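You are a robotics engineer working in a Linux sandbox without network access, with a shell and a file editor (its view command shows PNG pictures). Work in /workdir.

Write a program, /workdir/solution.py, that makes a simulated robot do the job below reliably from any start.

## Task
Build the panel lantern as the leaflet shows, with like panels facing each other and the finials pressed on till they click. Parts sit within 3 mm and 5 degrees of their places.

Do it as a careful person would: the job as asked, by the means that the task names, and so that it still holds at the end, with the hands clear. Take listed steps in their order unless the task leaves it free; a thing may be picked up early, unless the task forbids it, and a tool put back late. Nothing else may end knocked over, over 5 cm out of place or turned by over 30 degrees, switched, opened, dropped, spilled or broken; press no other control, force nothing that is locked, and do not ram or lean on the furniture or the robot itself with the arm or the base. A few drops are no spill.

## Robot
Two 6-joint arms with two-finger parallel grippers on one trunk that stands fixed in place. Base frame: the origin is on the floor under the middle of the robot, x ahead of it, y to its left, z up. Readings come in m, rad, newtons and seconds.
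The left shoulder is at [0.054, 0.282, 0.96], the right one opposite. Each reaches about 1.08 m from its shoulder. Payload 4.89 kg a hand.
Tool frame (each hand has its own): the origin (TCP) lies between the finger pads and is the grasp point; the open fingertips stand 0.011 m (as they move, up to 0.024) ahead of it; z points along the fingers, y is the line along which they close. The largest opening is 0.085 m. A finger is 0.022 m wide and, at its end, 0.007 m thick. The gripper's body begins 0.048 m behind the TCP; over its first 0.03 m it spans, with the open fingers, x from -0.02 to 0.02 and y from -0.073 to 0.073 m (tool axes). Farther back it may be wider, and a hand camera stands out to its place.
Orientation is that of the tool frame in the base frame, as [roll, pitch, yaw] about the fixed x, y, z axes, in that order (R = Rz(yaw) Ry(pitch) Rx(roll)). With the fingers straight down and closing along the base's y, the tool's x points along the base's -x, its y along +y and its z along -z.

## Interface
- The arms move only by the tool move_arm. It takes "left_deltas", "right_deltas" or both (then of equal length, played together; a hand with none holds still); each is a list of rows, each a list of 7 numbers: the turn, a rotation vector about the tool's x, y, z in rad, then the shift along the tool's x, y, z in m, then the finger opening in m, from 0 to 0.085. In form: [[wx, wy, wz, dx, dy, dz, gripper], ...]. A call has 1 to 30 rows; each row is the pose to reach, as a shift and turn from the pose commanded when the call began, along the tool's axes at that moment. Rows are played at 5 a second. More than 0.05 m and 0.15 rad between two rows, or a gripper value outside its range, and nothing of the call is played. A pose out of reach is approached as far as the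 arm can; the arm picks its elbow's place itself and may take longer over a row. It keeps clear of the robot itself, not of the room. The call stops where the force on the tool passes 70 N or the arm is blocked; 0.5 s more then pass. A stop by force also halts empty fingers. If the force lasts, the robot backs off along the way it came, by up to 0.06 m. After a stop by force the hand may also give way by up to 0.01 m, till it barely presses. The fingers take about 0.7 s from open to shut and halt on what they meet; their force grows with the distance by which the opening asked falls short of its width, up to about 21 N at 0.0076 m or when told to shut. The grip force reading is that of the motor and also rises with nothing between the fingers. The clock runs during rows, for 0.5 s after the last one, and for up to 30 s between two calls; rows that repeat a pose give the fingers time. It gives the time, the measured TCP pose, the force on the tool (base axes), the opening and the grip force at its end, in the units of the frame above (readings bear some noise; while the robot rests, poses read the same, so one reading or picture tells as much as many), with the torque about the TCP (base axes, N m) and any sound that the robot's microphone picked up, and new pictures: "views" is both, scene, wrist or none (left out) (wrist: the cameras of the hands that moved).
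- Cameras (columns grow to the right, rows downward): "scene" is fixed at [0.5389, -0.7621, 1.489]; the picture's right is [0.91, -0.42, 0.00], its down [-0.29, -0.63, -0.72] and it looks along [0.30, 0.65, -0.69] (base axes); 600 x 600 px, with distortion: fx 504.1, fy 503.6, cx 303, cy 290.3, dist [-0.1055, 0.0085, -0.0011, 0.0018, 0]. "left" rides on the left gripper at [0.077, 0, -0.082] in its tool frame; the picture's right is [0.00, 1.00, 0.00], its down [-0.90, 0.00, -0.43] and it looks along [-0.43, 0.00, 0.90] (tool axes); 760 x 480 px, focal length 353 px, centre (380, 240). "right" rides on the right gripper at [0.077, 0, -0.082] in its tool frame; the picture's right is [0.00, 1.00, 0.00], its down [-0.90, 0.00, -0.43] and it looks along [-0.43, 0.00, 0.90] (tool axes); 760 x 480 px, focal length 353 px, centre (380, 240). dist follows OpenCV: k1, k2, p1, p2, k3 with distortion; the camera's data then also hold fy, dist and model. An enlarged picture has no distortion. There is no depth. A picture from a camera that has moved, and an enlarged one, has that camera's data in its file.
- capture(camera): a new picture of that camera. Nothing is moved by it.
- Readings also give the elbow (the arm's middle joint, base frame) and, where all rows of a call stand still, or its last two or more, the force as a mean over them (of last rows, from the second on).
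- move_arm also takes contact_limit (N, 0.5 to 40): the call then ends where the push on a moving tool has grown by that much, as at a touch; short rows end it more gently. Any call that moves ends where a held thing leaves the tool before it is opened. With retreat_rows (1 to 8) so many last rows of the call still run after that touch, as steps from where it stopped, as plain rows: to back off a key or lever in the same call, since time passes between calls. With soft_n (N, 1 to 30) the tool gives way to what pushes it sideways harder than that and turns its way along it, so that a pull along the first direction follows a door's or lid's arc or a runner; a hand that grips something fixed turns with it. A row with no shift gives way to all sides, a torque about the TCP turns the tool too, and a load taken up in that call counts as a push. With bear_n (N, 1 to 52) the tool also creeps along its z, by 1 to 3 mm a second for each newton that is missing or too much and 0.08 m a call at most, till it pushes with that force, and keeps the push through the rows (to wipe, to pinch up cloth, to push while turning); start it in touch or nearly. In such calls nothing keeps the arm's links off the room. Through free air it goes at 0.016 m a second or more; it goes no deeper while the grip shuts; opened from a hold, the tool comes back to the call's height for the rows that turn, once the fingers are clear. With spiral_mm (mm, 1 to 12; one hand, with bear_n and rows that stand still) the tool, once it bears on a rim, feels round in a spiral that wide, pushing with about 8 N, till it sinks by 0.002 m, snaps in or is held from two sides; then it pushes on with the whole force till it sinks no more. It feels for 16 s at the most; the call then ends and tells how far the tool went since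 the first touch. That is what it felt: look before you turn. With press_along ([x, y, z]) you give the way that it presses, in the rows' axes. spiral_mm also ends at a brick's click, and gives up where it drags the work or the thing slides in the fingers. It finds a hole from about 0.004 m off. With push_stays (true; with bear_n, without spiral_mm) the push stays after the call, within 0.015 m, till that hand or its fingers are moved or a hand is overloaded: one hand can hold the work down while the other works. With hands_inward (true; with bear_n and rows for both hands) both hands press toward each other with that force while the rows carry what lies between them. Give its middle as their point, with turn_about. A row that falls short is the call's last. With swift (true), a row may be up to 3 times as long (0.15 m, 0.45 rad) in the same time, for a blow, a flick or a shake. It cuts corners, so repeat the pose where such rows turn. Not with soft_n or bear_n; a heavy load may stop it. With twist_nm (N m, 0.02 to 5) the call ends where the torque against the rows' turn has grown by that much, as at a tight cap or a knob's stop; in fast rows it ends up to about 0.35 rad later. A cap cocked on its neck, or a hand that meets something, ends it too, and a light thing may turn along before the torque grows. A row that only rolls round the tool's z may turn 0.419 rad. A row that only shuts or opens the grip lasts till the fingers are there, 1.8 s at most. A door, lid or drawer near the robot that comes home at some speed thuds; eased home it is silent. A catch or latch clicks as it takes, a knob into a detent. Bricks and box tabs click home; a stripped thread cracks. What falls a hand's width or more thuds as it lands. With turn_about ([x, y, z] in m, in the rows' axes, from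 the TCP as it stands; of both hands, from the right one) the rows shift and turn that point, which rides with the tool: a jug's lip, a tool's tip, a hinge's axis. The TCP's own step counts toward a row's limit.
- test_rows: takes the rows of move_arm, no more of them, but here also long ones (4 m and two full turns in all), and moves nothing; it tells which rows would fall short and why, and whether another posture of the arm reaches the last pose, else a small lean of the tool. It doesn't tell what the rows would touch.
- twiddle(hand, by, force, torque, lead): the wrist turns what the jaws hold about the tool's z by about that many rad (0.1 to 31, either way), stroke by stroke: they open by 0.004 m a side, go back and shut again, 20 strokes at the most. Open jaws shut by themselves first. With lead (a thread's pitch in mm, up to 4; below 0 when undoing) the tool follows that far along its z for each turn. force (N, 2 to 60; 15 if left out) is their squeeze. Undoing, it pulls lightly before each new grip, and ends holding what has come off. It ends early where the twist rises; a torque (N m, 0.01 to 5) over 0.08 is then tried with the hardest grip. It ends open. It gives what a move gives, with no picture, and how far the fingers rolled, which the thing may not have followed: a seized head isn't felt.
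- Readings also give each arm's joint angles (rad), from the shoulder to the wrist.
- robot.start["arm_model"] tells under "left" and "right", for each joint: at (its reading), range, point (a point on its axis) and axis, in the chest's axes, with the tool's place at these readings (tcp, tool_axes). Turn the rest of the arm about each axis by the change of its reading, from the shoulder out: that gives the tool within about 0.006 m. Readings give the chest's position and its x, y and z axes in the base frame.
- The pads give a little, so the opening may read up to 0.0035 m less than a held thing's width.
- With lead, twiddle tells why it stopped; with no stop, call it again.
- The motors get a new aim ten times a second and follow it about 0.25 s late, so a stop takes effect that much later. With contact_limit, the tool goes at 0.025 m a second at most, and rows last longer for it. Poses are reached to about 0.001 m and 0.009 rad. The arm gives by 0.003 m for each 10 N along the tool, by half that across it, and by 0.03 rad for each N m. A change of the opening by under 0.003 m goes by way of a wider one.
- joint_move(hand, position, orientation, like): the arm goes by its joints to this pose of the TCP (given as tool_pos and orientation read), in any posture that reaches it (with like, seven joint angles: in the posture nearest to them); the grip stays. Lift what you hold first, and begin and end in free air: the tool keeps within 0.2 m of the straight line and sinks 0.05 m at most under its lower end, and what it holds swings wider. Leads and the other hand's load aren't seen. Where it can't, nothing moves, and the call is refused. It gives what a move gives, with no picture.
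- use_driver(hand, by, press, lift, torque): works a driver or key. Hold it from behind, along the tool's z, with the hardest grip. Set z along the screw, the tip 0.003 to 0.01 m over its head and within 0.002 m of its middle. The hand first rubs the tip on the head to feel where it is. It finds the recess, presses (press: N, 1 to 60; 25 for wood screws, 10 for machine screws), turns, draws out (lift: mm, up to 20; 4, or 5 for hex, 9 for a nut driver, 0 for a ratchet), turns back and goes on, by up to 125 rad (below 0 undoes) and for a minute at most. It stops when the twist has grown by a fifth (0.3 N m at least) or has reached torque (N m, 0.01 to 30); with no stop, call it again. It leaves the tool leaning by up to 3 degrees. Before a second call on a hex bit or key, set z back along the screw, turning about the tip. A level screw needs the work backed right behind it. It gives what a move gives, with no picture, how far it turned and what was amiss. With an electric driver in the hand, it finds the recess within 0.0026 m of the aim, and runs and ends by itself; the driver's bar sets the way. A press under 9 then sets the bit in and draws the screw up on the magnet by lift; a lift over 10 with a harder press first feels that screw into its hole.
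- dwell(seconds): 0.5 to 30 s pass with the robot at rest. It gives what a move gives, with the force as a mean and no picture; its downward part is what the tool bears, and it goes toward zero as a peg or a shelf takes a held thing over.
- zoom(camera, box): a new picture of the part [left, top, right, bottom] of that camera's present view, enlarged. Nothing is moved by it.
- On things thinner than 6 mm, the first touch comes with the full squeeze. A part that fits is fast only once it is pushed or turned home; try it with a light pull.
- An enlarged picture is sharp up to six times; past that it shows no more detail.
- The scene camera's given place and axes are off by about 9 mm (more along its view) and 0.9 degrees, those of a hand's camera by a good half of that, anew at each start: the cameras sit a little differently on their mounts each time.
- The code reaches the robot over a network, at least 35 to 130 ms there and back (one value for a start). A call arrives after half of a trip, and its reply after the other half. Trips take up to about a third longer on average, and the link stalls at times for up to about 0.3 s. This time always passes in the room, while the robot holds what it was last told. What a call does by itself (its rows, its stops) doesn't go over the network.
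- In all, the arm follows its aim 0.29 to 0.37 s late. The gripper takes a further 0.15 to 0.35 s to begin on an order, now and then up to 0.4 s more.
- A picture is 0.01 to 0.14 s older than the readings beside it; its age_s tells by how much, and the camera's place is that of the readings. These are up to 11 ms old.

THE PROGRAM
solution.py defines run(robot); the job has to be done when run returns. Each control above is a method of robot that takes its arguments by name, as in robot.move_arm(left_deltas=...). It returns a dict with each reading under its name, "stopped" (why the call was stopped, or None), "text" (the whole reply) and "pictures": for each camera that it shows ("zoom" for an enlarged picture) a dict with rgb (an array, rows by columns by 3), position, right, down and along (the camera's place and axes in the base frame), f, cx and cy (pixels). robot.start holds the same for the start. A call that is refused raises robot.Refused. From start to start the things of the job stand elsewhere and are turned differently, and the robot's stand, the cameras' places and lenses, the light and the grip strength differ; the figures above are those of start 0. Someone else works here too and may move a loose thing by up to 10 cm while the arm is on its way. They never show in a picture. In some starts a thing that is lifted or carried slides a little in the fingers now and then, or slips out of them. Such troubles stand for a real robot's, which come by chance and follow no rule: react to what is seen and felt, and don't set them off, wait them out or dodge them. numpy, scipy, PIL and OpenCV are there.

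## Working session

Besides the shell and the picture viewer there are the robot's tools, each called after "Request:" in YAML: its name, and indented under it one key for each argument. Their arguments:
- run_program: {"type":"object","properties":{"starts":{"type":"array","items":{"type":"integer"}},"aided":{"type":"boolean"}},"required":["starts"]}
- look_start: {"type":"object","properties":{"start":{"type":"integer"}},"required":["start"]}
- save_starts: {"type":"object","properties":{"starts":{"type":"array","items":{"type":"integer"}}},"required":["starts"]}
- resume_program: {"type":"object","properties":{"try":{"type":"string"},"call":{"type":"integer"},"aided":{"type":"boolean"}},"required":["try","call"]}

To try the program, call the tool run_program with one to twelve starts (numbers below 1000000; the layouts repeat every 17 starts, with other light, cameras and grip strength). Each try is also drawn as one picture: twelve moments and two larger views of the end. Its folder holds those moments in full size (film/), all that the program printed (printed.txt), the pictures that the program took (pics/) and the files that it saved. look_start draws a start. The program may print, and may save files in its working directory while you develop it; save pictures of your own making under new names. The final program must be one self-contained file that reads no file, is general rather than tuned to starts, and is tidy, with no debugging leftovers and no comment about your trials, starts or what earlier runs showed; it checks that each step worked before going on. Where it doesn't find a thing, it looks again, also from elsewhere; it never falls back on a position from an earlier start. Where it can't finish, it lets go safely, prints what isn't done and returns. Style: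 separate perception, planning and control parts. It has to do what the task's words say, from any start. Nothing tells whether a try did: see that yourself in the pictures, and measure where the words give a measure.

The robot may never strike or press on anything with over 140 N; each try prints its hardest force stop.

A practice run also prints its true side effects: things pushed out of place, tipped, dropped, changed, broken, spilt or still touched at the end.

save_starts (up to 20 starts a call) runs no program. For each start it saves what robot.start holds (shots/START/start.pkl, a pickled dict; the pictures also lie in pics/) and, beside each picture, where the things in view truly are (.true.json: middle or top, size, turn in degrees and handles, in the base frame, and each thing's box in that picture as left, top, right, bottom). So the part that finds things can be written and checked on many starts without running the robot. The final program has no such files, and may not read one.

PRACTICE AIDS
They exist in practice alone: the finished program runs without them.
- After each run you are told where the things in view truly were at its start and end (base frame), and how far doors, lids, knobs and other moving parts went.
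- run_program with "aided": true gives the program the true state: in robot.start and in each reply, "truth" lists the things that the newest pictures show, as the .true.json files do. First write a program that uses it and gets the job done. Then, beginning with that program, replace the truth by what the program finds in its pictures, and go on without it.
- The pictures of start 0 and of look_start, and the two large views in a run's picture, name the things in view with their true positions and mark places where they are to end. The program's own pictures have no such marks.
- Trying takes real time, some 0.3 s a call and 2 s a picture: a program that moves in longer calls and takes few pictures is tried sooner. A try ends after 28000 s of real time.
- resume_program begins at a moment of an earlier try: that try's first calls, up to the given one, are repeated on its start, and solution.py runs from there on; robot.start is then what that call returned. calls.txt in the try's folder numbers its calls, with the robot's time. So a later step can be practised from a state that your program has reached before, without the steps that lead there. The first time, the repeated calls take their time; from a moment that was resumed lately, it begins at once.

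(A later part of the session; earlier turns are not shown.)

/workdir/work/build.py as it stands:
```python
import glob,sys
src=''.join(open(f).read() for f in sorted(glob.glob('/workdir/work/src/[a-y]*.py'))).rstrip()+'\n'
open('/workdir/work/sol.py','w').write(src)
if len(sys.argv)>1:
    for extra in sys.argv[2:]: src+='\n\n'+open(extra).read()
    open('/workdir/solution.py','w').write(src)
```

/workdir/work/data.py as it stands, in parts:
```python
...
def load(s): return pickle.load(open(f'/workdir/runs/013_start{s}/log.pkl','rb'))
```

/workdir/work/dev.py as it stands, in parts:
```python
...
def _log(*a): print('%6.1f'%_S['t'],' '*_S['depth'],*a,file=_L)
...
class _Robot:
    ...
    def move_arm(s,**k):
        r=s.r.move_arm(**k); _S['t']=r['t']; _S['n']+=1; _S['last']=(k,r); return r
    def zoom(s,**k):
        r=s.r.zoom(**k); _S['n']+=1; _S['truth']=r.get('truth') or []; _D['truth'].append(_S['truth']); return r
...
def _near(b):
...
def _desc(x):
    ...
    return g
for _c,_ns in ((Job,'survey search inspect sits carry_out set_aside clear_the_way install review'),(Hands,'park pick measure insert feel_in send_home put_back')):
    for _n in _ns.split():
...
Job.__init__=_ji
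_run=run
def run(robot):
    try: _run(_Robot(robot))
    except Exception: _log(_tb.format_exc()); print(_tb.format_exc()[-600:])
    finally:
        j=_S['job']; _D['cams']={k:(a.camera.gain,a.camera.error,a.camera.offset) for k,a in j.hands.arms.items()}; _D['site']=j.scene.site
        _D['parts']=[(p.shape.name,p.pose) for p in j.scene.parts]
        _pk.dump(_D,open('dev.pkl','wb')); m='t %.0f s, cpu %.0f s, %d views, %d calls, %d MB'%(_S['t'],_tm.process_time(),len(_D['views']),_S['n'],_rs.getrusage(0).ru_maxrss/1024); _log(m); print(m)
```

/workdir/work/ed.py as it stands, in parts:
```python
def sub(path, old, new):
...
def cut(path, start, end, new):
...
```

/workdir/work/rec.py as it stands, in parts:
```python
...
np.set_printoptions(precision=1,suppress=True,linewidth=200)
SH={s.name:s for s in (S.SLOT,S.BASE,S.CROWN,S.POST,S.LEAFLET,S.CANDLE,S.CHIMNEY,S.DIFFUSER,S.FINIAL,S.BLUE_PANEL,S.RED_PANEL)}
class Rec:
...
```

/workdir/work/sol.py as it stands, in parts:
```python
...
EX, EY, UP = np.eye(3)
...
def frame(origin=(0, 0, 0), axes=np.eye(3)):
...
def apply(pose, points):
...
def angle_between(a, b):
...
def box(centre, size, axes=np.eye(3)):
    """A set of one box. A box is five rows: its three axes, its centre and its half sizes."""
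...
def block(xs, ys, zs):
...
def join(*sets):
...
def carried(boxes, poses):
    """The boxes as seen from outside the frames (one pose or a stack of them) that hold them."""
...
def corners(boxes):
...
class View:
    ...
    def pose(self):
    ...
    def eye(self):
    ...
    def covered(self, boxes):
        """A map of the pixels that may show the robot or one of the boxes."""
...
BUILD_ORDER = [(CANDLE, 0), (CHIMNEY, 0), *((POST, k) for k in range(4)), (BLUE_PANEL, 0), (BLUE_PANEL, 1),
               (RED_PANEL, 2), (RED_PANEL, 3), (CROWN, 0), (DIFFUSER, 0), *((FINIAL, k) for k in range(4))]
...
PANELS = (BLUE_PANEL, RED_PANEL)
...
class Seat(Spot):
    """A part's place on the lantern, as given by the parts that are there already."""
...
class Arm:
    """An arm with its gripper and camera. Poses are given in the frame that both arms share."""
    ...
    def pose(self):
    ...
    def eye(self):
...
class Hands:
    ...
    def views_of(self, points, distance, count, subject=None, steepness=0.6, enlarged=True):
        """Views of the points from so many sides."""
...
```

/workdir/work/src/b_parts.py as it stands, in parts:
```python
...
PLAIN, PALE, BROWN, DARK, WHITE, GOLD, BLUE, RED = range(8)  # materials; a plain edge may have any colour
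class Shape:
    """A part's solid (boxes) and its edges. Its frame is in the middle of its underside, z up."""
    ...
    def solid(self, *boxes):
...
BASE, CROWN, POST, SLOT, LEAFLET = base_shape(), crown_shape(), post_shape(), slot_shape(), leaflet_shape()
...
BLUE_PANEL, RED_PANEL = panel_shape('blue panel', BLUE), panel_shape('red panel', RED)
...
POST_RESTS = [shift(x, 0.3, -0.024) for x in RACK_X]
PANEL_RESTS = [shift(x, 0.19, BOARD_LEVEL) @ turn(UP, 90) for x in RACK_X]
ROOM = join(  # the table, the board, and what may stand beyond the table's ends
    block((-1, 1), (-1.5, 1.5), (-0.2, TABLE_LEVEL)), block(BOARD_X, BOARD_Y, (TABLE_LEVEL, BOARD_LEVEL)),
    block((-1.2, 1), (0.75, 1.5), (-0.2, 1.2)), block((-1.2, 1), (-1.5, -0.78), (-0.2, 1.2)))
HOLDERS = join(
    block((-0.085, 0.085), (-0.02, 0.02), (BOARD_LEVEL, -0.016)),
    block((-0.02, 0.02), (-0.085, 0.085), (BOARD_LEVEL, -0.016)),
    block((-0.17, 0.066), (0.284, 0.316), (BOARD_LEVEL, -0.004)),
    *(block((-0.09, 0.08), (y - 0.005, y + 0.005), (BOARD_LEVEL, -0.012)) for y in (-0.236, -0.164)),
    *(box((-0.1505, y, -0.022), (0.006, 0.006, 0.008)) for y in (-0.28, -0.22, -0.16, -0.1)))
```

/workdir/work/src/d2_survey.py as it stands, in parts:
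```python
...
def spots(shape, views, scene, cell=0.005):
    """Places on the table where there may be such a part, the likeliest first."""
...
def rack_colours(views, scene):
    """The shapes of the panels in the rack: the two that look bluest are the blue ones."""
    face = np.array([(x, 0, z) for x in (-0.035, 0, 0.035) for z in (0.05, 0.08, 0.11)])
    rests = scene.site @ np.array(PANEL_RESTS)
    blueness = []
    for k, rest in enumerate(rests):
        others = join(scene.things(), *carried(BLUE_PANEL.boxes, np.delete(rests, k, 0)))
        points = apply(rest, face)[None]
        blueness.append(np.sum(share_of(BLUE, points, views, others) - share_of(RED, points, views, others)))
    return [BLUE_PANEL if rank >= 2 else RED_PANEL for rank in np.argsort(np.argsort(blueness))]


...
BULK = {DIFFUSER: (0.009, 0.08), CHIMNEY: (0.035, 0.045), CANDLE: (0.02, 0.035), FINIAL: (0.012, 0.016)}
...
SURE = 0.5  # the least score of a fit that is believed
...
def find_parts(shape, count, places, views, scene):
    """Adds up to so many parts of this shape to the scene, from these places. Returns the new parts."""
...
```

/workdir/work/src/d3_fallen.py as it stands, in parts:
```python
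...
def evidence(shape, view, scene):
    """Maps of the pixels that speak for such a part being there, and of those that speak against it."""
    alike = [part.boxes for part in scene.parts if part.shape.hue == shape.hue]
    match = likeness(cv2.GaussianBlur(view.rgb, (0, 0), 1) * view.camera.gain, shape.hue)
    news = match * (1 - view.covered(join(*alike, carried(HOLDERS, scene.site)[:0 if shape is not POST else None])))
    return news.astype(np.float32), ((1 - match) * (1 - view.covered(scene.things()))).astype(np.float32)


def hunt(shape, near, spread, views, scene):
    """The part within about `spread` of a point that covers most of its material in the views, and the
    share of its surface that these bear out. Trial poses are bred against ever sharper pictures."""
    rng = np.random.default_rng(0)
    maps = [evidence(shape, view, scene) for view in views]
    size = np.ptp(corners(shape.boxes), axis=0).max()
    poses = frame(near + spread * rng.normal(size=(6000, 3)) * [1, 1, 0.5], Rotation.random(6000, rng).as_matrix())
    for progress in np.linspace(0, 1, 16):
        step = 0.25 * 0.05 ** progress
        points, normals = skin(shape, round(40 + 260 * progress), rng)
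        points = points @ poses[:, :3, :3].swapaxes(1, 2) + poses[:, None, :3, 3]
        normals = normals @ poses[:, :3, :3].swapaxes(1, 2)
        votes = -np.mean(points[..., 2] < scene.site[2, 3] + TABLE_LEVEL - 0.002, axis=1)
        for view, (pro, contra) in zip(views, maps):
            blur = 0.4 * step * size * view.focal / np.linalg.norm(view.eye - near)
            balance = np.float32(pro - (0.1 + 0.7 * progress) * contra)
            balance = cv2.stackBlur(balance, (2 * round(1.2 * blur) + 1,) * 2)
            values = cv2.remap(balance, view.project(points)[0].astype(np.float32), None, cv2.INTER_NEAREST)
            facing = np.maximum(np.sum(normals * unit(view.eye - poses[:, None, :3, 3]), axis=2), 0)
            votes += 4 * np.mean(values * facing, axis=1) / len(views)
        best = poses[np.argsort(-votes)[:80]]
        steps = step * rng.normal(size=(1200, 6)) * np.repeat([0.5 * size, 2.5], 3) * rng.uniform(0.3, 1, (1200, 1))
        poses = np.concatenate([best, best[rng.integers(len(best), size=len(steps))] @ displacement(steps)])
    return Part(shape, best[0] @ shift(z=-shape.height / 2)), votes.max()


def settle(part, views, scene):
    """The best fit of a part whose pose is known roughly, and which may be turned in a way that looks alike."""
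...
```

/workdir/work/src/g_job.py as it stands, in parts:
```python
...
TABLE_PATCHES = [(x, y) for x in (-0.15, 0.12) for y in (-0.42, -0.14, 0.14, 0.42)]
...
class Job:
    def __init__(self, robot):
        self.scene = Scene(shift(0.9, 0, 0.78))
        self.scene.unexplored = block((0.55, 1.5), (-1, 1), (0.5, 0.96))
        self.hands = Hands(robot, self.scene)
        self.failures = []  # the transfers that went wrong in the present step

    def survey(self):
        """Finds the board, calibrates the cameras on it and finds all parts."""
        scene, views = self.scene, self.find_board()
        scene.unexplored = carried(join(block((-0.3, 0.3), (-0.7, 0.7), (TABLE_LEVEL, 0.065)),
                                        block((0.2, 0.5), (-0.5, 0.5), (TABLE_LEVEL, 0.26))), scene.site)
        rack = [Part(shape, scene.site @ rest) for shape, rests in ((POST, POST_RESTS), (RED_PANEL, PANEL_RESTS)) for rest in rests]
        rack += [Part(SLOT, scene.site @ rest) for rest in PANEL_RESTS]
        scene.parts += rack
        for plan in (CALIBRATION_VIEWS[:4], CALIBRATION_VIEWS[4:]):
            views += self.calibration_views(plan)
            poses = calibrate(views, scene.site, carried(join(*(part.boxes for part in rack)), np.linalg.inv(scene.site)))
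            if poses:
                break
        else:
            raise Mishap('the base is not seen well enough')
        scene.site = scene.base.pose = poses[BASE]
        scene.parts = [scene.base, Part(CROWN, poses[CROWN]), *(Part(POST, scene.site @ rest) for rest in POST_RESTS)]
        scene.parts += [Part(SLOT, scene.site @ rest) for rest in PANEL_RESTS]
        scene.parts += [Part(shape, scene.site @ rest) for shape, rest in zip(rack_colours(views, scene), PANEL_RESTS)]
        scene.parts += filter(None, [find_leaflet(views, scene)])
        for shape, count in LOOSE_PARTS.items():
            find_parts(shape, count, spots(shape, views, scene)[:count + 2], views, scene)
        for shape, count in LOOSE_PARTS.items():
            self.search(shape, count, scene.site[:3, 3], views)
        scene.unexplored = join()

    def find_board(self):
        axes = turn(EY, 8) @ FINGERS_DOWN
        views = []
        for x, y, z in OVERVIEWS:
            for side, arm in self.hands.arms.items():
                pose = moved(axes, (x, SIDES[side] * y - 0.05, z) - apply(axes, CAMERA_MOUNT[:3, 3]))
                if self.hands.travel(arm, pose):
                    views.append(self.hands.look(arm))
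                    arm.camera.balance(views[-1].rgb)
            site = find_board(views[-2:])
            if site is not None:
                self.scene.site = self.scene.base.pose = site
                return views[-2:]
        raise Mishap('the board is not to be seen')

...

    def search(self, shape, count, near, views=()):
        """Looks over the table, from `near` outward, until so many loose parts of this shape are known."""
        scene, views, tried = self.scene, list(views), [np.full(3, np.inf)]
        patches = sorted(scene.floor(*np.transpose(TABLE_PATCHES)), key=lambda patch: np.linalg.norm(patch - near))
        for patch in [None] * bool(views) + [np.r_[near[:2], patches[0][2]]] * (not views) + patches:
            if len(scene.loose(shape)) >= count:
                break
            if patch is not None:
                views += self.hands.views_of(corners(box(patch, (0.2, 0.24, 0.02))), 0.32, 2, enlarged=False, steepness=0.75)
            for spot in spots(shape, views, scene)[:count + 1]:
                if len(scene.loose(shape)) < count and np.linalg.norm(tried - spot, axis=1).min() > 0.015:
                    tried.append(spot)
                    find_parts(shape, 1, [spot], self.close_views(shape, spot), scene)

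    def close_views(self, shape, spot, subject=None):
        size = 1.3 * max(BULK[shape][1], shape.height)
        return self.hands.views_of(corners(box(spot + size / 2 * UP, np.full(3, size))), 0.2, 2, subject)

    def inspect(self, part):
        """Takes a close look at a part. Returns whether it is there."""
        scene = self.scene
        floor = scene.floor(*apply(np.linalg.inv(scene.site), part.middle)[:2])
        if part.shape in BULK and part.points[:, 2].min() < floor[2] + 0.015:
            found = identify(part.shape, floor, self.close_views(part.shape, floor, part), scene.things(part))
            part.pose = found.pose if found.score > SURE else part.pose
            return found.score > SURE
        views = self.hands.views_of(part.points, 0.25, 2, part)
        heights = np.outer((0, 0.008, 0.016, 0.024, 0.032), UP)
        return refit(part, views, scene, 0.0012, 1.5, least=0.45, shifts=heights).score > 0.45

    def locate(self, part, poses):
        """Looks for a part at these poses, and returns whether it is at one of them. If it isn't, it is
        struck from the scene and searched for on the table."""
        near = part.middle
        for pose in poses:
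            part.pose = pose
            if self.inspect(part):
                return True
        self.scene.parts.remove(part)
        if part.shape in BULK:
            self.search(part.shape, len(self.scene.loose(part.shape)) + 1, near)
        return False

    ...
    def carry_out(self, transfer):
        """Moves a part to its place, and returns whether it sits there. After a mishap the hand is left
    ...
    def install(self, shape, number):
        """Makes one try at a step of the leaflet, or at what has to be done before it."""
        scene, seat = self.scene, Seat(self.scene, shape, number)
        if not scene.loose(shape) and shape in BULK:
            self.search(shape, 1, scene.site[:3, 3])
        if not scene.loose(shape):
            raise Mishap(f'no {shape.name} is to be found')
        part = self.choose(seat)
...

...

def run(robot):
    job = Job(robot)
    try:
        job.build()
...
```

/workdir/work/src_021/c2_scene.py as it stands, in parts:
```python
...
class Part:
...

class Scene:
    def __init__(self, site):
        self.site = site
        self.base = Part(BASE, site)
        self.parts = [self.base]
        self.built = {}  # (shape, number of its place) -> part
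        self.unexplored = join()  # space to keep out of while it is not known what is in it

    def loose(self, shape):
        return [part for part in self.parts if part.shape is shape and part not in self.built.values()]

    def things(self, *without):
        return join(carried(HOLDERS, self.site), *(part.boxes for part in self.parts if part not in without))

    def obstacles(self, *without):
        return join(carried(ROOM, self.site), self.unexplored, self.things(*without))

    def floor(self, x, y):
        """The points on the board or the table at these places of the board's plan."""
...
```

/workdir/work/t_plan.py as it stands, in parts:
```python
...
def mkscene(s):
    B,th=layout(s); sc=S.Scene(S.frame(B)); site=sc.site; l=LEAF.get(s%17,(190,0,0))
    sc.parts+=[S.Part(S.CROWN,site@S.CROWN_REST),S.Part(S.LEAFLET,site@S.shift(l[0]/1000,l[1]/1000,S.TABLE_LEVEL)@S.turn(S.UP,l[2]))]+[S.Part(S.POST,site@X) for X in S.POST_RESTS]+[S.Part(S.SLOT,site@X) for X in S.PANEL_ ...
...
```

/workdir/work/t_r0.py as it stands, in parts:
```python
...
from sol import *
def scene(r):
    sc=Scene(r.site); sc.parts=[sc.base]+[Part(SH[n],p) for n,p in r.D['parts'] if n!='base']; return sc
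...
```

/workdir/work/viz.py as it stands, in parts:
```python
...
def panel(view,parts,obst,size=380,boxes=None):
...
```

View /workdir/work/m.png

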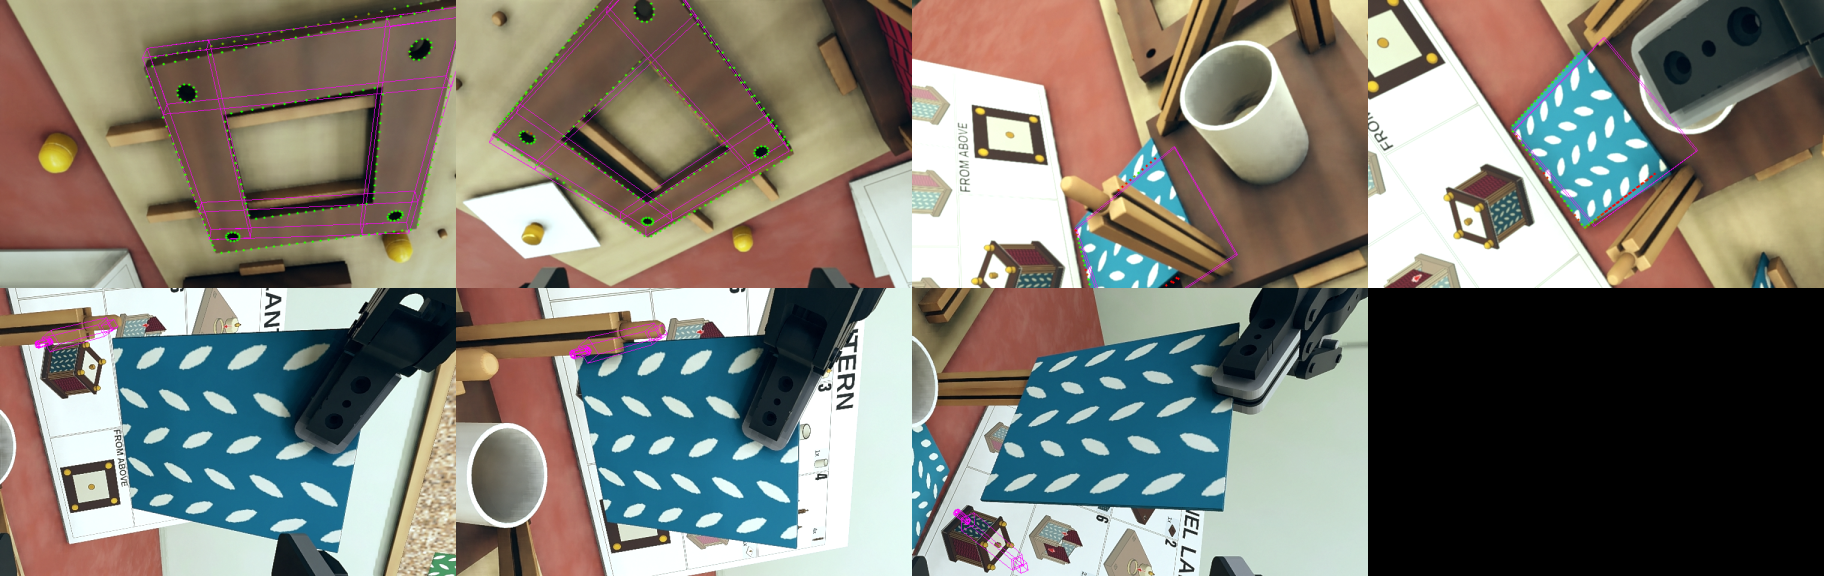

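```bash
cd /workdir/work; python3 - <<'E'
from ed import *
# holders become a part of the scene
sub('b_parts.py',"HOLDERS = join(\n","HOLDERS = Shape('holders', BROWN, 1).solid(\n")
cut('c2_scene.py',"class Scene:","    def loose","""class Scene:
    def __init__(self):
        self.site, self.base = None, Part(BASE, None)  # the board's frame; the base starts out in it
        self.parts = []
        self.built = {}  # (shape, number of its place) -> part
        self.unexplored = block((0.55, 1.5), (-1, 1), (0.5, 0.96))  # space to keep out of till it is seen

    def lay_out(self, site, panels=(RED_PANEL,) * 4):
        \"\"\"Puts the board at this site, with the base and the full racks on it.\"\"\"
        self.site = self.base.pose = site
        plan = [(HOLDERS, np.eye(4)), *zip(panels, PANEL_RESTS), *((SLOT, rest) for rest in PANEL_RESTS),
                *((POST, rest) for rest in POST_RESTS)]
        self.parts = [self.base, *(Part(shape, site @ rest) for shape, rest in plan)]

""")
sub('c2_scene.py',"join(carried(HOLDERS, self.site), *(part","join(*(part")
sub('c2_scene.py',"""        return join(carried(ROOM, self.site), self.unexplored, self.things(*without))""",
"""        room = join() if self.site is None else carried(ROOM, self.site)
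        return join(room, self.unexplored, self.things(*without))""")
sub('d3_fallen.py',"view.covered(join(*alike, carried(HOLDERS, scene.site)[:0 if shape is not POST else None]))","view.covered(join(*alike))")
sub('d2_survey.py',"others = join(scene.things(), *carried(BLUE_PANEL.boxes, np.delete(rests, k, 0)))","others = scene.things(panel)")
sub('d2_survey.py',"""    rests = scene.site @ np.array(PANEL_RESTS)
""","")
sub('d2_survey.py',"for k, rest in enumerate(rests):","for panel in scene.loose(RED_PANEL):")
sub('d2_survey.py',"apply(rest, face)[None]","apply(panel.pose, face)[None]")
cut('g_job.py',"        self.scene = Scene(shift","        self.hands = Hands","        self.scene = Scene()\n")
cut('g_job.py',"        rack = [Part(shape","        for plan in (CALIB","""        racked = join(*(part.boxes for part in scene.parts if part.shape not in (BASE, HOLDERS)))
""")
sub('g_job.py',"carried(join(*(part.boxes for part in rack)), np.linalg.inv(scene.site))","carried(racked, np.linalg.inv(scene.site))")
cut('g_job.py',"        scene.site = scene.base.pose = poses[BASE]","        scene.parts += filter(None","""        scene.lay_out(poses[BASE])
        scene.lay_out(poses[BASE], rack_colours(views, scene))
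        scene.parts.append(Part(CROWN, poses[CROWN]))
""")
sub('g_job.py',"self.scene.site = self.scene.base.pose = site","self.scene.lay_out(site)")
cut('g_job.py',"    def search(self","    def close_views","""    def search(self, shape, count, near, views=()):
        \"\"\"Looks over the table, from `near` outward, until so many loose parts of this shape are known.\"\"\"
        scene, views, tried = self.scene, list(views), [np.full(3, np.inf)]
        patches = sorted(scene.floor(*np.transpose(TABLE_PATCHES)), key=lambda patch: np.linalg.norm(patch - near))
        for patch in [None if views else np.r_[near[:2], patches[0][2]], *patches]:
            if len(scene.loose(shape)) >= count:
                break
            region = None if patch is None else corners(box(patch, (0.2, 0.24, 0.02)))
            fresh = [] if patch is None else self.hands.views_of(region, 0.32, 2, enlarged=False, steepness=0.75)
            views += fresh
            for spot in spots(shape, views, scene)[:count + 1] if shape in BULK else ():
                if len(scene.loose(shape)) < count and np.linalg.norm(tried - spot, axis=1).min() > 0.015:
                    tried.append(spot)
                    find_parts(shape, 1, [spot], self.close_views(shape, spot), scene)
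            if fresh and len(scene.loose(shape)) < count:
                self.track_down(shape, patch + 0.05 * UP, fresh)

    def track_down(self, shape, near, views):
        \"\"\"Adds a part to the scene that the views show near this point, however it lies.\"\"\"
        scene = self.scene
        part, vote = hunt(shape, near, 0.09, views, scene)
        if vote > 0.15:
            scene.parts.append(part)
            views = views + self.hands.views_of(part.points, 0.25, 3, part)
            scene.parts.remove(part)
            found = settle(hunt(shape, part.middle, 0.02, views, scene)[0], views, scene)
            if found.score > SURE:
                scene.parts.append(Part(shape, found.pose))

""")
sub('g_job.py',"""        if part.shape in BULK:
            self.search(part.shape, len(self.scene.loose(part.shape)) + 1, near)
""","""        self.search(part.shape, len(self.scene.loose(part.shape)) + 1, near)
""")
sub('g_job.py',"if not scene.loose(shape) and shape in BULK:","if not scene.loose(shape):")
sub('d3_fallen.py',"""    poses = frame(near + spread * rng.normal(size=(6000, 3)) * [1, 1, 0.5], Rotation.random(6000, rng).as_matrix())
""","""    poses = frame(near + spread * rng.normal(size=(15000, 3)) * [1, 1, 0.7], Rotation.random(15000, rng).as_matrix())
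""")
sub('d3_fallen.py',"round(40 + 260 * progress)","round(25 + 275 * progress)")
E
sed -i 's/sc=S.Scene(S.frame(B)); site=sc.site;/sc=S.Scene(); sc.unexplored=S.join(); sc.lay_out(S.frame(B),(S.RED_PANEL,)*2+(S.BLUE_PANEL,)*2); site=sc.site;/; s/\]+\[S.Part(S.POST,site@X).*$/]/' t_plan.py; sed -i 's/S.SLOT,S.BASE/S.HOLDERS,S.SLOT,S.BASE/' rec.py
python3 - <<'E'
s=open('/workdir/work/t_r0.py').read()
s=s[:s.index("def scene")]+'''def scene(r,parts=None):
    sc=Scene(); sc.unexplored=join(); sc.lay_out(r.site); parts=parts or r.D['parts']
    sc.parts=[Part(SH[n],p) for n,p in parts]; sc.base=next(p for p in sc.parts if p.shape is BASE); return sc
'''
open('/workdir/work/t_r0.py','w').write(s)
s=open('/workdir/work/dev.py').read()
s=s.replace('''        r=s.r.move_arm(**k); _S['t']''','''        r=s.inject(k) or s.r.move_arm(**k); _S['t']''')
s=s.replace('''    def zoom(s,**k):''','''    def inject(s,k):
        side=next(n[:-7] for n in k if n.endswith('_deltas')); arm=_S['job'].hands.arms[side]; rows=k[side+'_deltas']
        if not arm.load or _S.get('drop') is None: return
        if _S['drop']>=len(rows): _S['drop']-=len(rows); return
        rows=rows[:_S['drop']+1]; _S['drop']=None; w=min(arm.width+0.008,0.085)
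        _log('INJECTED drop of',arm.load.shape.name)
        r=s.r.move_arm(**{side+'_deltas':rows[:28]+[rows[:28][-1][:6]+[w]]*2},views='none')
        s.r.move_arm(**{side+'_deltas':[[0]*6+[w]]*3},views='none')
        r=s.r.move_arm(**{side+'_deltas':[[0]*7]},views='none'); r['stopped']='the held thing left the tool; the commanded pose is now the measured one'; return r
    def zoom(s,**k):''')
s=s.replace("_run=run\n",'''_DROP={}; _RNG=np.random.default_rng(0)
_grasp=Arm.grasp
def _g(s,part,*a):
    _grasp(s,part,*a); n=part.shape.name.split()[-1]; p,left=_DROP.get(n,(0,0)); _S['drop']=None
    if left and _RNG.random()<p: _DROP[n]=(p,left-1); _S['drop']=int(_RNG.integers(6,30))
Arm.grasp=_g
_hunt=hunt
def hunt(shape,near,spread,views,scene):
    p,v=_hunt(shape,near,spread,views,scene); _D.setdefault('hunts',[]).append(dict(shape=shape.name,near=near,spread=spread,views=[w.id for w in views],parts=[(q.shape.name,q.pose) for q in scene.parts],pose=p.pose,vote=v))
    _log('hunt',len(_D['hunts'])-1,_desc(p),[w.id for w in views],'vote %.2f'%v,_near(p)); return p,v
_run=run
''')
s=s.replace("def run(robot):\n    try:","def run(robot):\n    global _RNG; _RNG=np.random.default_rng(int(1e5*abs(robot.start['left_tool_pos'][0]))+int(_tm.time()))\n    try:")
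s=s.replace("'survey search inspect","'survey search track_down inspect")
open('/workdir/work/dev.py','w').write(s)
E
cat > x_drop.py <<'E'
_DROP.update(panel=(1,4),crown=(1,1))
def _build(self):
    self.survey(); sc=self.scene; racked=[p for p in sc.parts if p.shape in PANELS]
    for shape,k in BUILD_ORDER[:11]:
        try:
            if shape in PANELS:
                seat=Seat(sc,shape,k); P=[p for p in racked if p.shape is shape and p in sc.parts and angle_between(p.pose[:3,2],UP)<3]
                for p in P:
                    t=self.plan(p,[seat])
                    if t: racked.remove(p); self.carry_out(t); break
            else: self.install(shape,k)
        except Mishap as m: print(m)
Job.build=_build
E
python3 build.py x dev.py x_drop.py; python3 t_plan.py 0 3
```

```text
0: ca0 l30 0.8|ch0 r45^ 0.6|po0 l55 1.1|po1 l40 0.5|po2 l25 0.4|po3 l25 0.4|bl0 l76^ 10.0 (0.055, 2.5)/9|bl1 l45 4.8/-6|re2 r30 1.5/-8|re3 l30 1.4/-8|cr0 r30 0.5|di0 r30 0.4|fi0 r45 1.1|fi1 r45^ 1.6|fi2 r22 0.7|fi3 r22 0.7|21s
3: ca0 l30 0.6|ch0 r30 0.4|po0 l40 0.5|po1 l25 0.4|po2 l25 0.4|po3 l25 0.4|bl0 l55^ 4.6/-11|bl1 l15 0.9/21|re2 l30 1.3/-8|re3 l15 0.5/21|cr0 r30 0.4|di0 r30 0.4|fi0 l30 0.8|fi1 l22 0.8|fi2 r22 0.7|fi3 r22 0.8|24s
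```

Request:
run_program:
  starts: [1,2,3,5]
  aided: true

```text
start 1: the program ran to its end; ended at 2 s after 1 calls; force stops 0; side effects: none; picture: runs/023_start1/film.png
truly, at the start (base frame, m): battery candle middle [0.655, -0.078, 0.767], turned -30.0 degrees; opal chimney middle [0.682, -0.307, 0.789], turned 22.0 degrees; grooved post middle [0.719, 0.3, 0.835], turned -90.0 degrees; grooved post middle [0.784, 0.3, 0.835], turned -90.0 degrees; grooved post middle [0.849, 0.3, 0.835], turned -90.0 degrees; grooved post middle [0.914, 0.3, 0.835], turned -90.0 degrees; fabric panel middle [0.85, 0.19, 0.811], turned -90.0 degrees; fabric panel middle [0.718, 0.19, 0.811], turned -90.0 degrees; fabric panel middle [0.915, 0.19, 0.811], turned -90.0 degrees; fabric panel middle [0.785, 0.19, 0.811], turned -90.0 degrees; crown frame middle [0.864, -0.2, 0.769], turned -90.0 degrees; opal diffuser middle [0.745, -0.403, 0.765], turned 4.0 degrees; finial middle [0.761, 0.05, 0.764], turned -164.0 degrees; finial middle [0.738, -0.255, 0.764], turned 95.0 degrees; finial middle [0.726, 0.067, 0.764], turned -92.0 degrees; finial middle [1.019, -0.271, 0.75], turned -17.0 degrees
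truly, at the end (base frame, m): battery candle middle [0.655, -0.078, 0.767], turned -30.0 degrees; opal chimney middle [0.682, -0.307, 0.789], turned 22.0 degrees; grooved post middle [0.719, 0.3, 0.835], turned -90.0 degrees; grooved post middle [0.784, 0.3, 0.835], turned -90.0 degrees; grooved post middle [0.849, 0.3, 0.835], turned -90.0 degrees; grooved post middle [0.914, 0.3, 0.835], turned -90.0 degrees; fabric panel middle [0.85, 0.19, 0.811], turned -90.0 degrees; fabric panel middle [0.718, 0.19, 0.811], turned -90.0 degrees; fabric panel middle [0.915, 0.19, 0.811], turned -90.0 degrees; fabric panel middle [0.785, 0.19, 0.811], turned -90.0 degrees; crown frame middle [0.864, -0.2, 0.769], turned -90.0 degrees; opal diffuser middle [0.745, -0.403, 0.765], turned 4.0 degrees; finial middle [0.761, 0.05, 0.764], turned -164.0 degrees; finial middle [0.738, -0.255, 0.764], turned 95.0 degrees; finial middle [0.726, 0.067, 0.764], turned -92.0 degrees; finial middle [1.019, -0.271, 0.75], turned -17.0 degrees
_for(self.side,self.pose)[1]),o or '',('load',_rel(self.load.pose[:3,3])) if self.load else '',(r['stopped'] or '').replace('the force on the tool changed by as much as was asked','touch')[:160],*[l for l in r['text'].split('\n') if not l.startswith(('left','right','chest','t:','stopped'))])
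                                                         ~~~~^^^^^^^^^^^^^^^^^
  File "solution.py", line 1979, in _rel
    j=_S['job']; return (np.asarray(p)-(j.scene.site[:3,3] if j else 0))*1000
                                        ~~~~~~~~~~~~^^^^^^
TypeError: 'NoneType' object is not subscriptable

t 2 s, cpu 2 s, 0 views, 1 calls, 103 MB

start 2: the program ran to its end; ended at 2 s after 1 calls; force stops 0; side effects: none; picture: runs/023_start2/film.png
truly, at the start (base frame, m): battery candle middle [0.733, 0.083, 0.773], turned -112.0 degrees; opal chimney middle [0.638, -0.428, 0.765], turned 134.0 degrees; grooved post middle [0.719, 0.3, 0.835], turned -90.0 degrees; grooved post middle [0.784, 0.3, 0.835], turned -90.0 degrees; grooved post middle [0.849, 0.3, 0.835], turned -90.0 degrees; grooved post middle [0.914, 0.3, 0.835], turned -90.0 degrees; fabric panel middle [0.85, 0.19, 0.811], turned -90.0 degrees; fabric panel middle [0.718, 0.19, 0.812], turned -90.0 degrees; fabric panel middle [0.915, 0.19, 0.811], turned -90.0 degrees; fabric panel middle [0.785, 0.19, 0.811], turned -90.0 degrees; crown frame middle [0.864, -0.2, 0.769], turned -90.0 degrees; opal diffuser middle [0.922, -0.368, 0.765], turned 150.0 degrees; finial middle [0.646, 0.233, 0.752], turned 104.0 degrees; finial middle [0.641, 0.01, 0.752], turned 45.0 degrees; finial middle [0.628, -0.377, 0.752], turned -39.0 degrees; finial middle [0.77, -0.362, 0.764], turned -45.0 degrees
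truly, at the end (base frame, m): battery candle middle [0.733, 0.083, 0.773], turned -112.0 degrees; opal chimney middle [0.638, -0.428, 0.765], turned 134.0 degrees; grooved post middle [0.719, 0.3, 0.835], turned -90.0 degrees; grooved post middle [0.784, 0.3, 0.835], turned -90.0 degrees; grooved post middle [0.849, 0.3, 0.835], turned -90.0 degrees; grooved post middle [0.914, 0.3, 0.835], turned -90.0 degrees; fabric panel middle [0.85, 0.19, 0.811], turned -90.0 degrees; fabric panel middle [0.718, 0.19, 0.812], turned -90.0 degrees; fabric panel middle [0.915, 0.19, 0.811], turned -90.0 degrees; fabric panel middle [0.785, 0.19, 0.811], turned -90.0 degrees; crown frame middle [0.864, -0.2, 0.769], turned -90.0 degrees; opal diffuser middle [0.922, -0.368, 0.765], turned 150.0 degrees; finial middle [0.646, 0.233, 0.752], turned 104.0 degrees; finial middle [0.641, 0.01, 0.752], turned 45.0 degrees; finial middle [0.628, -0.377, 0.752], turned -39.0 degrees; finial middle [0.77, -0.362, 0.764], turned -45.0 degrees
_for(self.side,self.pose)[1]),o or '',('load',_rel(self.load.pose[:3,3])) if self.load else '',(r['stopped'] or '').replace('the force on the tool changed by as much as was asked','touch')[:160],*[l for l in r['text'].split('\n') if not l.startswith(('left','right','chest','t:','stopped'))])
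                                                         ~~~~^^^^^^^^^^^^^^^^^
  File "solution.py", line 1979, in _rel
    j=_S['job']; return (np.asarray(p)-(j.scene.site[:3,3] if j else 0))*1000
                                        ~~~~~~~~~~~~^^^^^^
TypeError: 'NoneType' object is not subscriptable

t 2 s, cpu 2 s, 0 views, 1 calls, 103 MB

start 3: the program ran to its end; ended at 3 s after 1 calls; force stops 0; side effects: none; picture: runs/023_start3/film.png
truly, at the start (base frame, m): battery candle middle [0.648, 0.114, 0.761], turned 158.0 degrees; opal chimney middle [0.646, -0.18, 0.777], turned -52.0 degrees; grooved post middle [0.719, 0.35, 0.835], turned -90.0 degrees; grooved post middle [0.784, 0.35, 0.835], turned -90.0 degrees; grooved post middle [0.849, 0.35, 0.835], turned -90.0 degrees; grooved post middle [0.914, 0.35, 0.835], turned -90.0 degrees; fabric panel middle [0.85, 0.24, 0.811], turned -90.0 degrees; fabric panel middle [0.718, 0.24, 0.812], turned -90.0 degrees; fabric panel middle [0.915, 0.24, 0.811], turned -90.0 degrees; fabric panel middle [0.785, 0.24, 0.811], turned -90.0 degrees; crown frame middle [0.864, -0.15, 0.769], turned -90.0 degrees; opal diffuser middle [0.891, -0.32, 0.765], turned -38.0 degrees; finial middle [0.685, 0.046, 0.764], turned 169.0 degrees; finial middle [0.684, -0.006, 0.764], turned 146.0 degrees; finial middle [0.688, -0.288, 0.764], turned 56.0 degrees; finial middle [0.733, -0.262, 0.764], turned -112.0 degrees
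truly, at the end (base frame, m): battery candle middle [0.648, 0.114, 0.761], turned 158.0 degrees; opal chimney middle [0.646, -0.18, 0.777], turned -52.0 degrees; grooved post middle [0.719, 0.35, 0.835], turned -90.0 degrees; grooved post middle [0.784, 0.35, 0.835], turned -90.0 degrees; grooved post middle [0.849, 0.35, 0.835], turned -90.0 degrees; grooved post middle [0.914, 0.35, 0.835], turned -90.0 degrees; fabric panel middle [0.85, 0.24, 0.811], turned -90.0 degrees; fabric panel middle [0.718, 0.24, 0.812], turned -90.0 degrees; fabric panel middle [0.915, 0.24, 0.811], turned -90.0 degrees; fabric panel middle [0.785, 0.24, 0.811], turned -90.0 degrees; crown frame middle [0.864, -0.15, 0.769], turned -90.0 degrees; opal diffuser middle [0.891, -0.32, 0.765], turned -38.0 degrees; finial middle [0.685, 0.046, 0.764], turned 169.0 degrees; finial middle [0.684, -0.006, 0.764], turned 146.0 degrees; finial middle [0.688, -0.288, 0.764], turned 56.0 degrees; finial middle [0.733, -0.262, 0.764], turned -112.0 degrees
_for(self.side,self.pose)[1]),o or '',('load',_rel(self.load.pose[:3,3])) if self.load else '',(r['stopped'] or '').replace('the force on the tool changed by as much as was asked','touch')[:160],*[l for l in r['text'].split('\n') if not l.startswith(('left','right','chest','t:','stopped'))])
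                                                         ~~~~^^^^^^^^^^^^^^^^^
  File "solution.py", line 1979, in _rel
    j=_S['job']; return (np.asarray(p)-(j.scene.site[:3,3] if j else 0))*1000
                                        ~~~~~~~~~~~~^^^^^^
TypeError: 'NoneType' object is not subscriptable

t 3 s, cpu 2 s, 0 views, 1 calls, 103 MB

start 5: the program ran to its end; ended at 3 s after 1 calls; force stops 0; side effects: none; picture: runs/023_start5/film.png
truly, at the start (base frame, m): battery candle middle [0.678, -0.179, 0.773], turned 141.0 degrees; opal chimney middle [0.825, -0.264, 0.789], turned 109.0 degrees; grooved post middle [0.719, 0.4, 0.835], turned -90.0 degrees; grooved post middle [0.784, 0.4, 0.835], turned -90.0 degrees; grooved post middle [0.849, 0.4, 0.835], turned -90.0 degrees; grooved post middle [0.914, 0.4, 0.835], turned -90.0 degrees; fabric panel middle [0.85, 0.29, 0.811], turned -90.0 degrees; fabric panel middle [0.718, 0.29, 0.812], turned -90.0 degrees; fabric panel middle [0.915, 0.29, 0.811], turned -90.0 degrees; fabric panel middle [0.785, 0.29, 0.811], turned -90.0 degrees; crown frame middle [0.864, -0.1, 0.769], turned -90.0 degrees; opal diffuser middle [0.932, -0.28, 0.765], turned -115.0 degrees; finial middle [0.815, 0.236, 0.764], turned 19.0 degrees; finial middle [0.651, -0.297, 0.752], turned 78.0 degrees; finial middle [0.649, -0.057, 0.752], turned -37.0 degrees; finial middle [0.804, -0.325, 0.752], turned 152.0 degrees
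truly, at the end (base frame, m): battery candle middle [0.678, -0.179, 0.773], turned 141.0 degrees; opal chimney middle [0.825, -0.264, 0.789], turned 109.0 degrees; grooved post middle [0.719, 0.4, 0.835], turned -90.0 degrees; grooved post middle [0.784, 0.4, 0.835], turned -90.0 degrees; grooved post middle [0.849, 0.4, 0.835], turned -90.0 degrees; grooved post middle [0.914, 0.4, 0.835], turned -90.0 degrees; fabric panel middle [0.85, 0.29, 0.811], turned -90.0 degrees; fabric panel middle [0.718, 0.29, 0.812], turned -90.0 degrees; fabric panel middle [0.915, 0.29, 0.811], turned -90.0 degrees; fabric panel middle [0.785, 0.29, 0.811], turned -90.0 degrees; crown frame middle [0.864, -0.1, 0.769], turned -90.0 degrees; opal diffuser middle [0.932, -0.28, 0.765], turned -115.0 degrees; finial middle [0.815, 0.236, 0.764], turned 19.0 degrees; finial middle [0.651, -0.297, 0.752], turned 78.0 degrees; finial middle [0.649, -0.057, 0.752], turned -37.0 degrees; finial middle [0.804, -0.325, 0.752], turned 152.0 degrees
_for(self.side,self.pose)[1]),o or '',('load',_rel(self.load.pose[:3,3])) if self.load else '',(r['stopped'] or '').replace('the force on the tool changed by as much as was asked','touch')[:160],*[l for l in r['text'].split('\n') if not l.startswith(('left','right','chest','t:','stopped'))])
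                                                         ~~~~^^^^^^^^^^^^^^^^^
  File "solution.py", line 1979, in _rel
    j=_S['job']; return (np.asarray(p)-(j.scene.site[:3,3] if j else 0))*1000
                                        ~~~~~~~~~~~~^^^^^^
TypeError: 'NoneType' object is not subscriptable

t 2 s, cpu 1 s, 0 views, 1 calls, 104 MB
```

```bash
cd /workdir/work; sed -i "s/(j.scene.site\[:3,3\] if j else 0)/(j.scene.site[:3,3] if j and j.scene.site is not None else 0)/" dev.py; sed -i "s/print(_tb.format_exc()\[-600:\])/print(_tb.format_exc()[-300:])/" dev.py; python3 build.py x dev.py x_drop.py
```

```text
(no output)
```

Request:
run_program:
  starts: [1]
  aided: true

```text
start 1: the program ran to its end; ended at 1104 s after 428 calls; force stops 0; side effects: none; picture: runs/024_start1/film.png
truly, at the start (base frame, m): battery candle middle [0.655, -0.078, 0.767], turned -30.0 degrees; opal chimney middle [0.682, -0.307, 0.789], turned 22.0 degrees; grooved post middle [0.719, 0.3, 0.835], turned -90.0 degrees; grooved post middle [0.784, 0.3, 0.835], turned -90.0 degrees; grooved post middle [0.849, 0.3, 0.835], turned -90.0 degrees; grooved post middle [0.914, 0.3, 0.835], turned -90.0 degrees; fabric panel middle [0.85, 0.19, 0.811], turned -90.0 degrees; fabric panel middle [0.718, 0.19, 0.811], turned -90.0 degrees; fabric panel middle [0.915, 0.19, 0.811], turned -90.0 degrees; fabric panel middle [0.785, 0.19, 0.811], turned -90.0 degrees; crown frame middle [0.864, -0.2, 0.769], turned -90.0 degrees; opal diffuser middle [0.745, -0.403, 0.765], turned 4.0 degrees; finial middle [0.761, 0.05, 0.764], turned -164.0 degrees; finial middle [0.738, -0.255, 0.764], turned 95.0 degrees; finial middle [0.726, 0.067, 0.764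], turned -92.0 degrees; finial middle [1.019, -0.271, 0.75], turned -17.0 degrees
truly, at the end (base frame, m): battery candle middle [0.869, -0.001, 0.799], turned 1.0 degrees; opal chimney middle [0.869, -0.001, 0.815], turned 51.0 degrees; grooved post middle [0.811, -0.059, 0.839], turned 180.0 degrees; grooved post middle [0.927, 0.058, 0.839], turned -90.0 degrees; grooved post middle [0.927, -0.058, 0.839], turned 0.0 degrees; grooved post middle [0.811, 0.057, 0.839], turned -90.0 degrees; fabric panel middle [0.901, -0.001, 0.837], turned -91.0 degrees; fabric panel middle [0.719, 0.189, 0.811], turned -90.0 degrees; fabric panel middle [0.841, -0.004, 0.837], turned -90.0 degrees; fabric panel middle [0.813, 0.225, 0.775], turned -59.0 degrees; crown frame middle [0.862, -0.201, 0.769], turned -90.0 degrees; opal diffuser middle [0.745, -0.403, 0.765], turned 4.0 degrees; finial middle [0.761, 0.05, 0.764], turned -164.0 degrees; finial middle [0.738, -0.255, 0.764], turned 95.0 degrees; finial middle [0.726, 0.067, 0.764], turned -92.0 degrees; finial middle [1.019, -0.271, 0.75], turned -17.0 degrees
the blue panel slipped out of the fingers
the blue panel slipped out of the fingers
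the red panel does not come free
the red panel slipped out of the fingers
the crown slipped out of the fingers
Not done: blue panel, blue panel, red panel, red panel, crown, diffuser, finial, finial, finial, finial.
t 1104 s, cpu 234 s, 144 views, 418 calls, 216 MB
```

```bash
cd /workdir/work; grep -n "INJECTED\|hunt\|> search\|track_down\|! \|> put_back\|> inspect\|< inspect" ../runs/024_start1/log.txt | sed "s/  */ /g" | cut -c1-170 | head -70
```

```text
55: 39.0 > search diffuser 1
56: 39.0 > search chimney 1
57: 39.0 > search candle 1
58: 39.0 > search finial 4
60: 39.0 > inspect candle@[-214. -78. -10.] t25
67: 61.5 < inspect True
116: 107.6 > inspect chimney@[-187. -307. 12.] t0
123: 115.2 < inspect True
379: 382.1 INJECTED drop of blue panel
381: 388.0 ! insert Mishap('the blue panel slipped out of the fingers')
384: 392.2 > inspect blue panel@[58. -0. 59.] t0
395: 399.7 < inspect False
396: 399.7 > search blue panel 2
402: 409.3 > track_down blue panel
403: 409.3 hunt 0 blue panel@[87. 11. 33.] t83 [47, 48] vote 0.73 TRUE-fit [-55.5 -11.9 27.3] t0
410: 424.4 hunt 1 blue panel@[42. -4. 27.] t93 [47, 48, 49, 50, 51] vote 0.43 TRUE-fit [-10.6 3. 33.2] t0
417: 441.0 > track_down blue panel
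418: 441.0 hunt 2 blue panel@[ 35. -12. 47.] t34 [52, 53] vote 0.52 TRUE-fit [-3.4 10.3 12.8] t0
425: 454.4 hunt 3 blue panel@[33. -8. 19.] t98 [52, 53, 54, 55, 56] vote 0.43 TRUE-fit [-1.7 7.1 40.7] t0
432: 468.2 > track_down blue panel
433: 468.2 hunt 4 blue panel@[57. 4. 12.] t109 [57, 58] vote 0.43 TRUE-fit [-25.3 -5.1 48.4] t0
440: 485.7 hunt 5 blue panel@[39. -8. 30.] t89 [57, 58, 59, 60, 61] vote 0.31 TRUE-fit [-7.2 6.7 30.2] t0
447: 498.2 > track_down blue panel
448: 498.2 hunt 6 blue panel@[-406. 110. 5.] t108 [62, 63] vote 0.49 TRUE-fit [254.9 80.1 29.7] t1
455: 513.2 hunt 7 blue panel@[-383. 118. 21.] t8 [62, 63, 64, 65, 66] vote 0.18 TRUE-fit [231.3 71.3 13.9] t1
462: 526.7 > track_down blue panel
463: 526.7 hunt 8 blue panel@[ 53. -12. 46.] t80 [67, 68] vote 0.51 TRUE-fit [-21.6 10.5 13.6] t0
470: 541.4 hunt 9 blue panel@[36. -5. 46.] t103 [67, 68, 69, 70, 71] vote 0.49 TRUE-fit [-4.5 4. 14. ] t0
477: 561.2 > track_down blue panel
478: 561.2 hunt 10 blue panel@[-202. 271. 22.] t57 [72, 73] vote 0.01 TRUE-fit [ 51. -80.9 13.2] t1
483: 575.4 > track_down blue panel
484: 575.4 hunt 11 blue panel@[ 208. -708. -30.] t90 [74, 75] vote 0.53 TRUE-fit [-175.9 707. 89.8] t0
491: 596.1 hunt 12 blue panel@[ 192. -717. -37.] t90 [74, 75, 76, 77, 78] vote 0.60 TRUE-fit [-160.5 715.5 96.8] t0
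498: 612.2 > track_down blue panel
499: 612.2 hunt 13 blue panel@[-58. 134. 65.] t62 [79, 80] vote 0.03 TRUE-fit [-26.5 55.6 -31.3] t1
504: 624.3 > track_down blue panel
505: 624.3 hunt 14 blue panel@[-405. -277. 19.] t148 [81, 82] vote 0.26 TRUE-fit [436.2 275.4 40.6] t0
512: 638.5 hunt 15 blue panel@[-447. -286. 26.] t174 [81, 82, 83, 84, 85] vote 0.06 TRUE-fit [478.7 284.9 33.8] t0
515: 638.5 ! carry_out Mishap('the blue panel slipped out of the fingers')
527: 665.0 INJECTED drop of blue panel
529: 670.9 ! insert Mishap('the blue panel slipped out of the fingers')
532: 674.9 > inspect blue panel@[-58. -0. 59.] t0
544: 682.8 < inspect False
545: 682.8 > search blue panel 1
550: 689.8 > track_down blue panel
551: 689.8 hunt 16 blue panel@[23. -2. 53.] t41 [89, 90] vote 1.45 TRUE-fit [8.8 0.5 6.5] t0
558: 703.6 hunt 17 blue panel@[11. -2. 38.] t126 [89, 90, 91, 92, 93] vote 0.98 TRUE-fit [21. 1.2 21.5] t0
565: 715.4 > track_down blue panel
566: 715.4 hunt 18 blue panel@[ 90. -55. 6.] t65 [94, 95] vote 0.67 TRUE-fit [-58.4 53.6 53.8] t0
573: 730.7 hunt 19 blue panel@[ 37. -26. 17.] t39 [94, 95, 96, 97, 98] vote 0.41 TRUE-fit [-5.7 24.5 43.2] t0
580: 744.0 > track_down blue panel
581: 744.0 hunt 20 blue panel@[-4. -7. 50.] t121 [99, 100] vote 0.81 TRUE-fit [-24.3 3. 10.2] t7
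588: 756.9 hunt 21 blue panel@[ 9. -2. 40.] t126 [99, 100, 101, 102, 103] vote 0.77 TRUE-fit [22.9 0.9 20.3] t0
595: 771.2 > track_down blue panel
596: 771.2 hunt 22 blue panel@[ 63. 5. -11.] t116 [104, 105] vote 0.55 TRUE-fit [-31.2 -5.9 70.8] t0
603: 793.7 hunt 23 blue panel@[39. 5. 7.] t99 [104, 105, 106, 107, 108] vote 0.51 TRUE-fit [-7. -6. 52.5] t0
610: 811.2 > track_down blue panel
611: 811.2 hunt 24 blue panel@[ 8. 13. 55.] t149 [109, 110] vote 0.86 TRUE-fit [ 23.7 -14.2 5.3] t0
618: 825.7 hunt 25 blue panel@[-0. -2. 43.] t78 [109, 110, 111, 112, 113] vote 0.80 TRUE-fit [-27.9 -2.4 17.2] t7
625: 837.7 > track_down blue panel
626: 837.7 hunt 26 blue panel@[-548. -549. 38.] t95 [114, 115] vote 0.36 TRUE-fit [519.4 544.3 22.2] t7
637: 867.3 hunt 27 blue panel@[-474. -479. 50.] t64 [114, 115, 116, 117, 118] vote 0.16 TRUE-fit [445.4 475. 9.7] t7
644: 881.2 > track_down blue panel
645: 881.2 hunt 28 blue panel@[-8. 79. 98.] t171 [119, 120] vote 0.11 TRUE-fit [-20. -82.9 -38.4] t7
650: 896.6 > track_down blue panel
651: 896.6 hunt 29 blue panel@[ 188. -690. -26.] t86 [121, 122] vote 0.33 TRUE-fit [-156.7 689.2 85.9] t0
658: 912.2 hunt 30 blue panel@[ 149. -717. -37.] t90 [121, 122, 123, 124, 125] vote 0.51 TRUE-fit [-117.2 715.7 97.1] t0
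665: 926.2 > track_down blue panel
666: 926.2 hunt 31 blue panel@[140. 93. 100.] t151 [126, 127] vote 0.02 TRUE-fit [-108.4 -94.8 -40.5] t0
667: 926.2 ! carry_out Mishap('the blue panel slipped out of the fingers')
```

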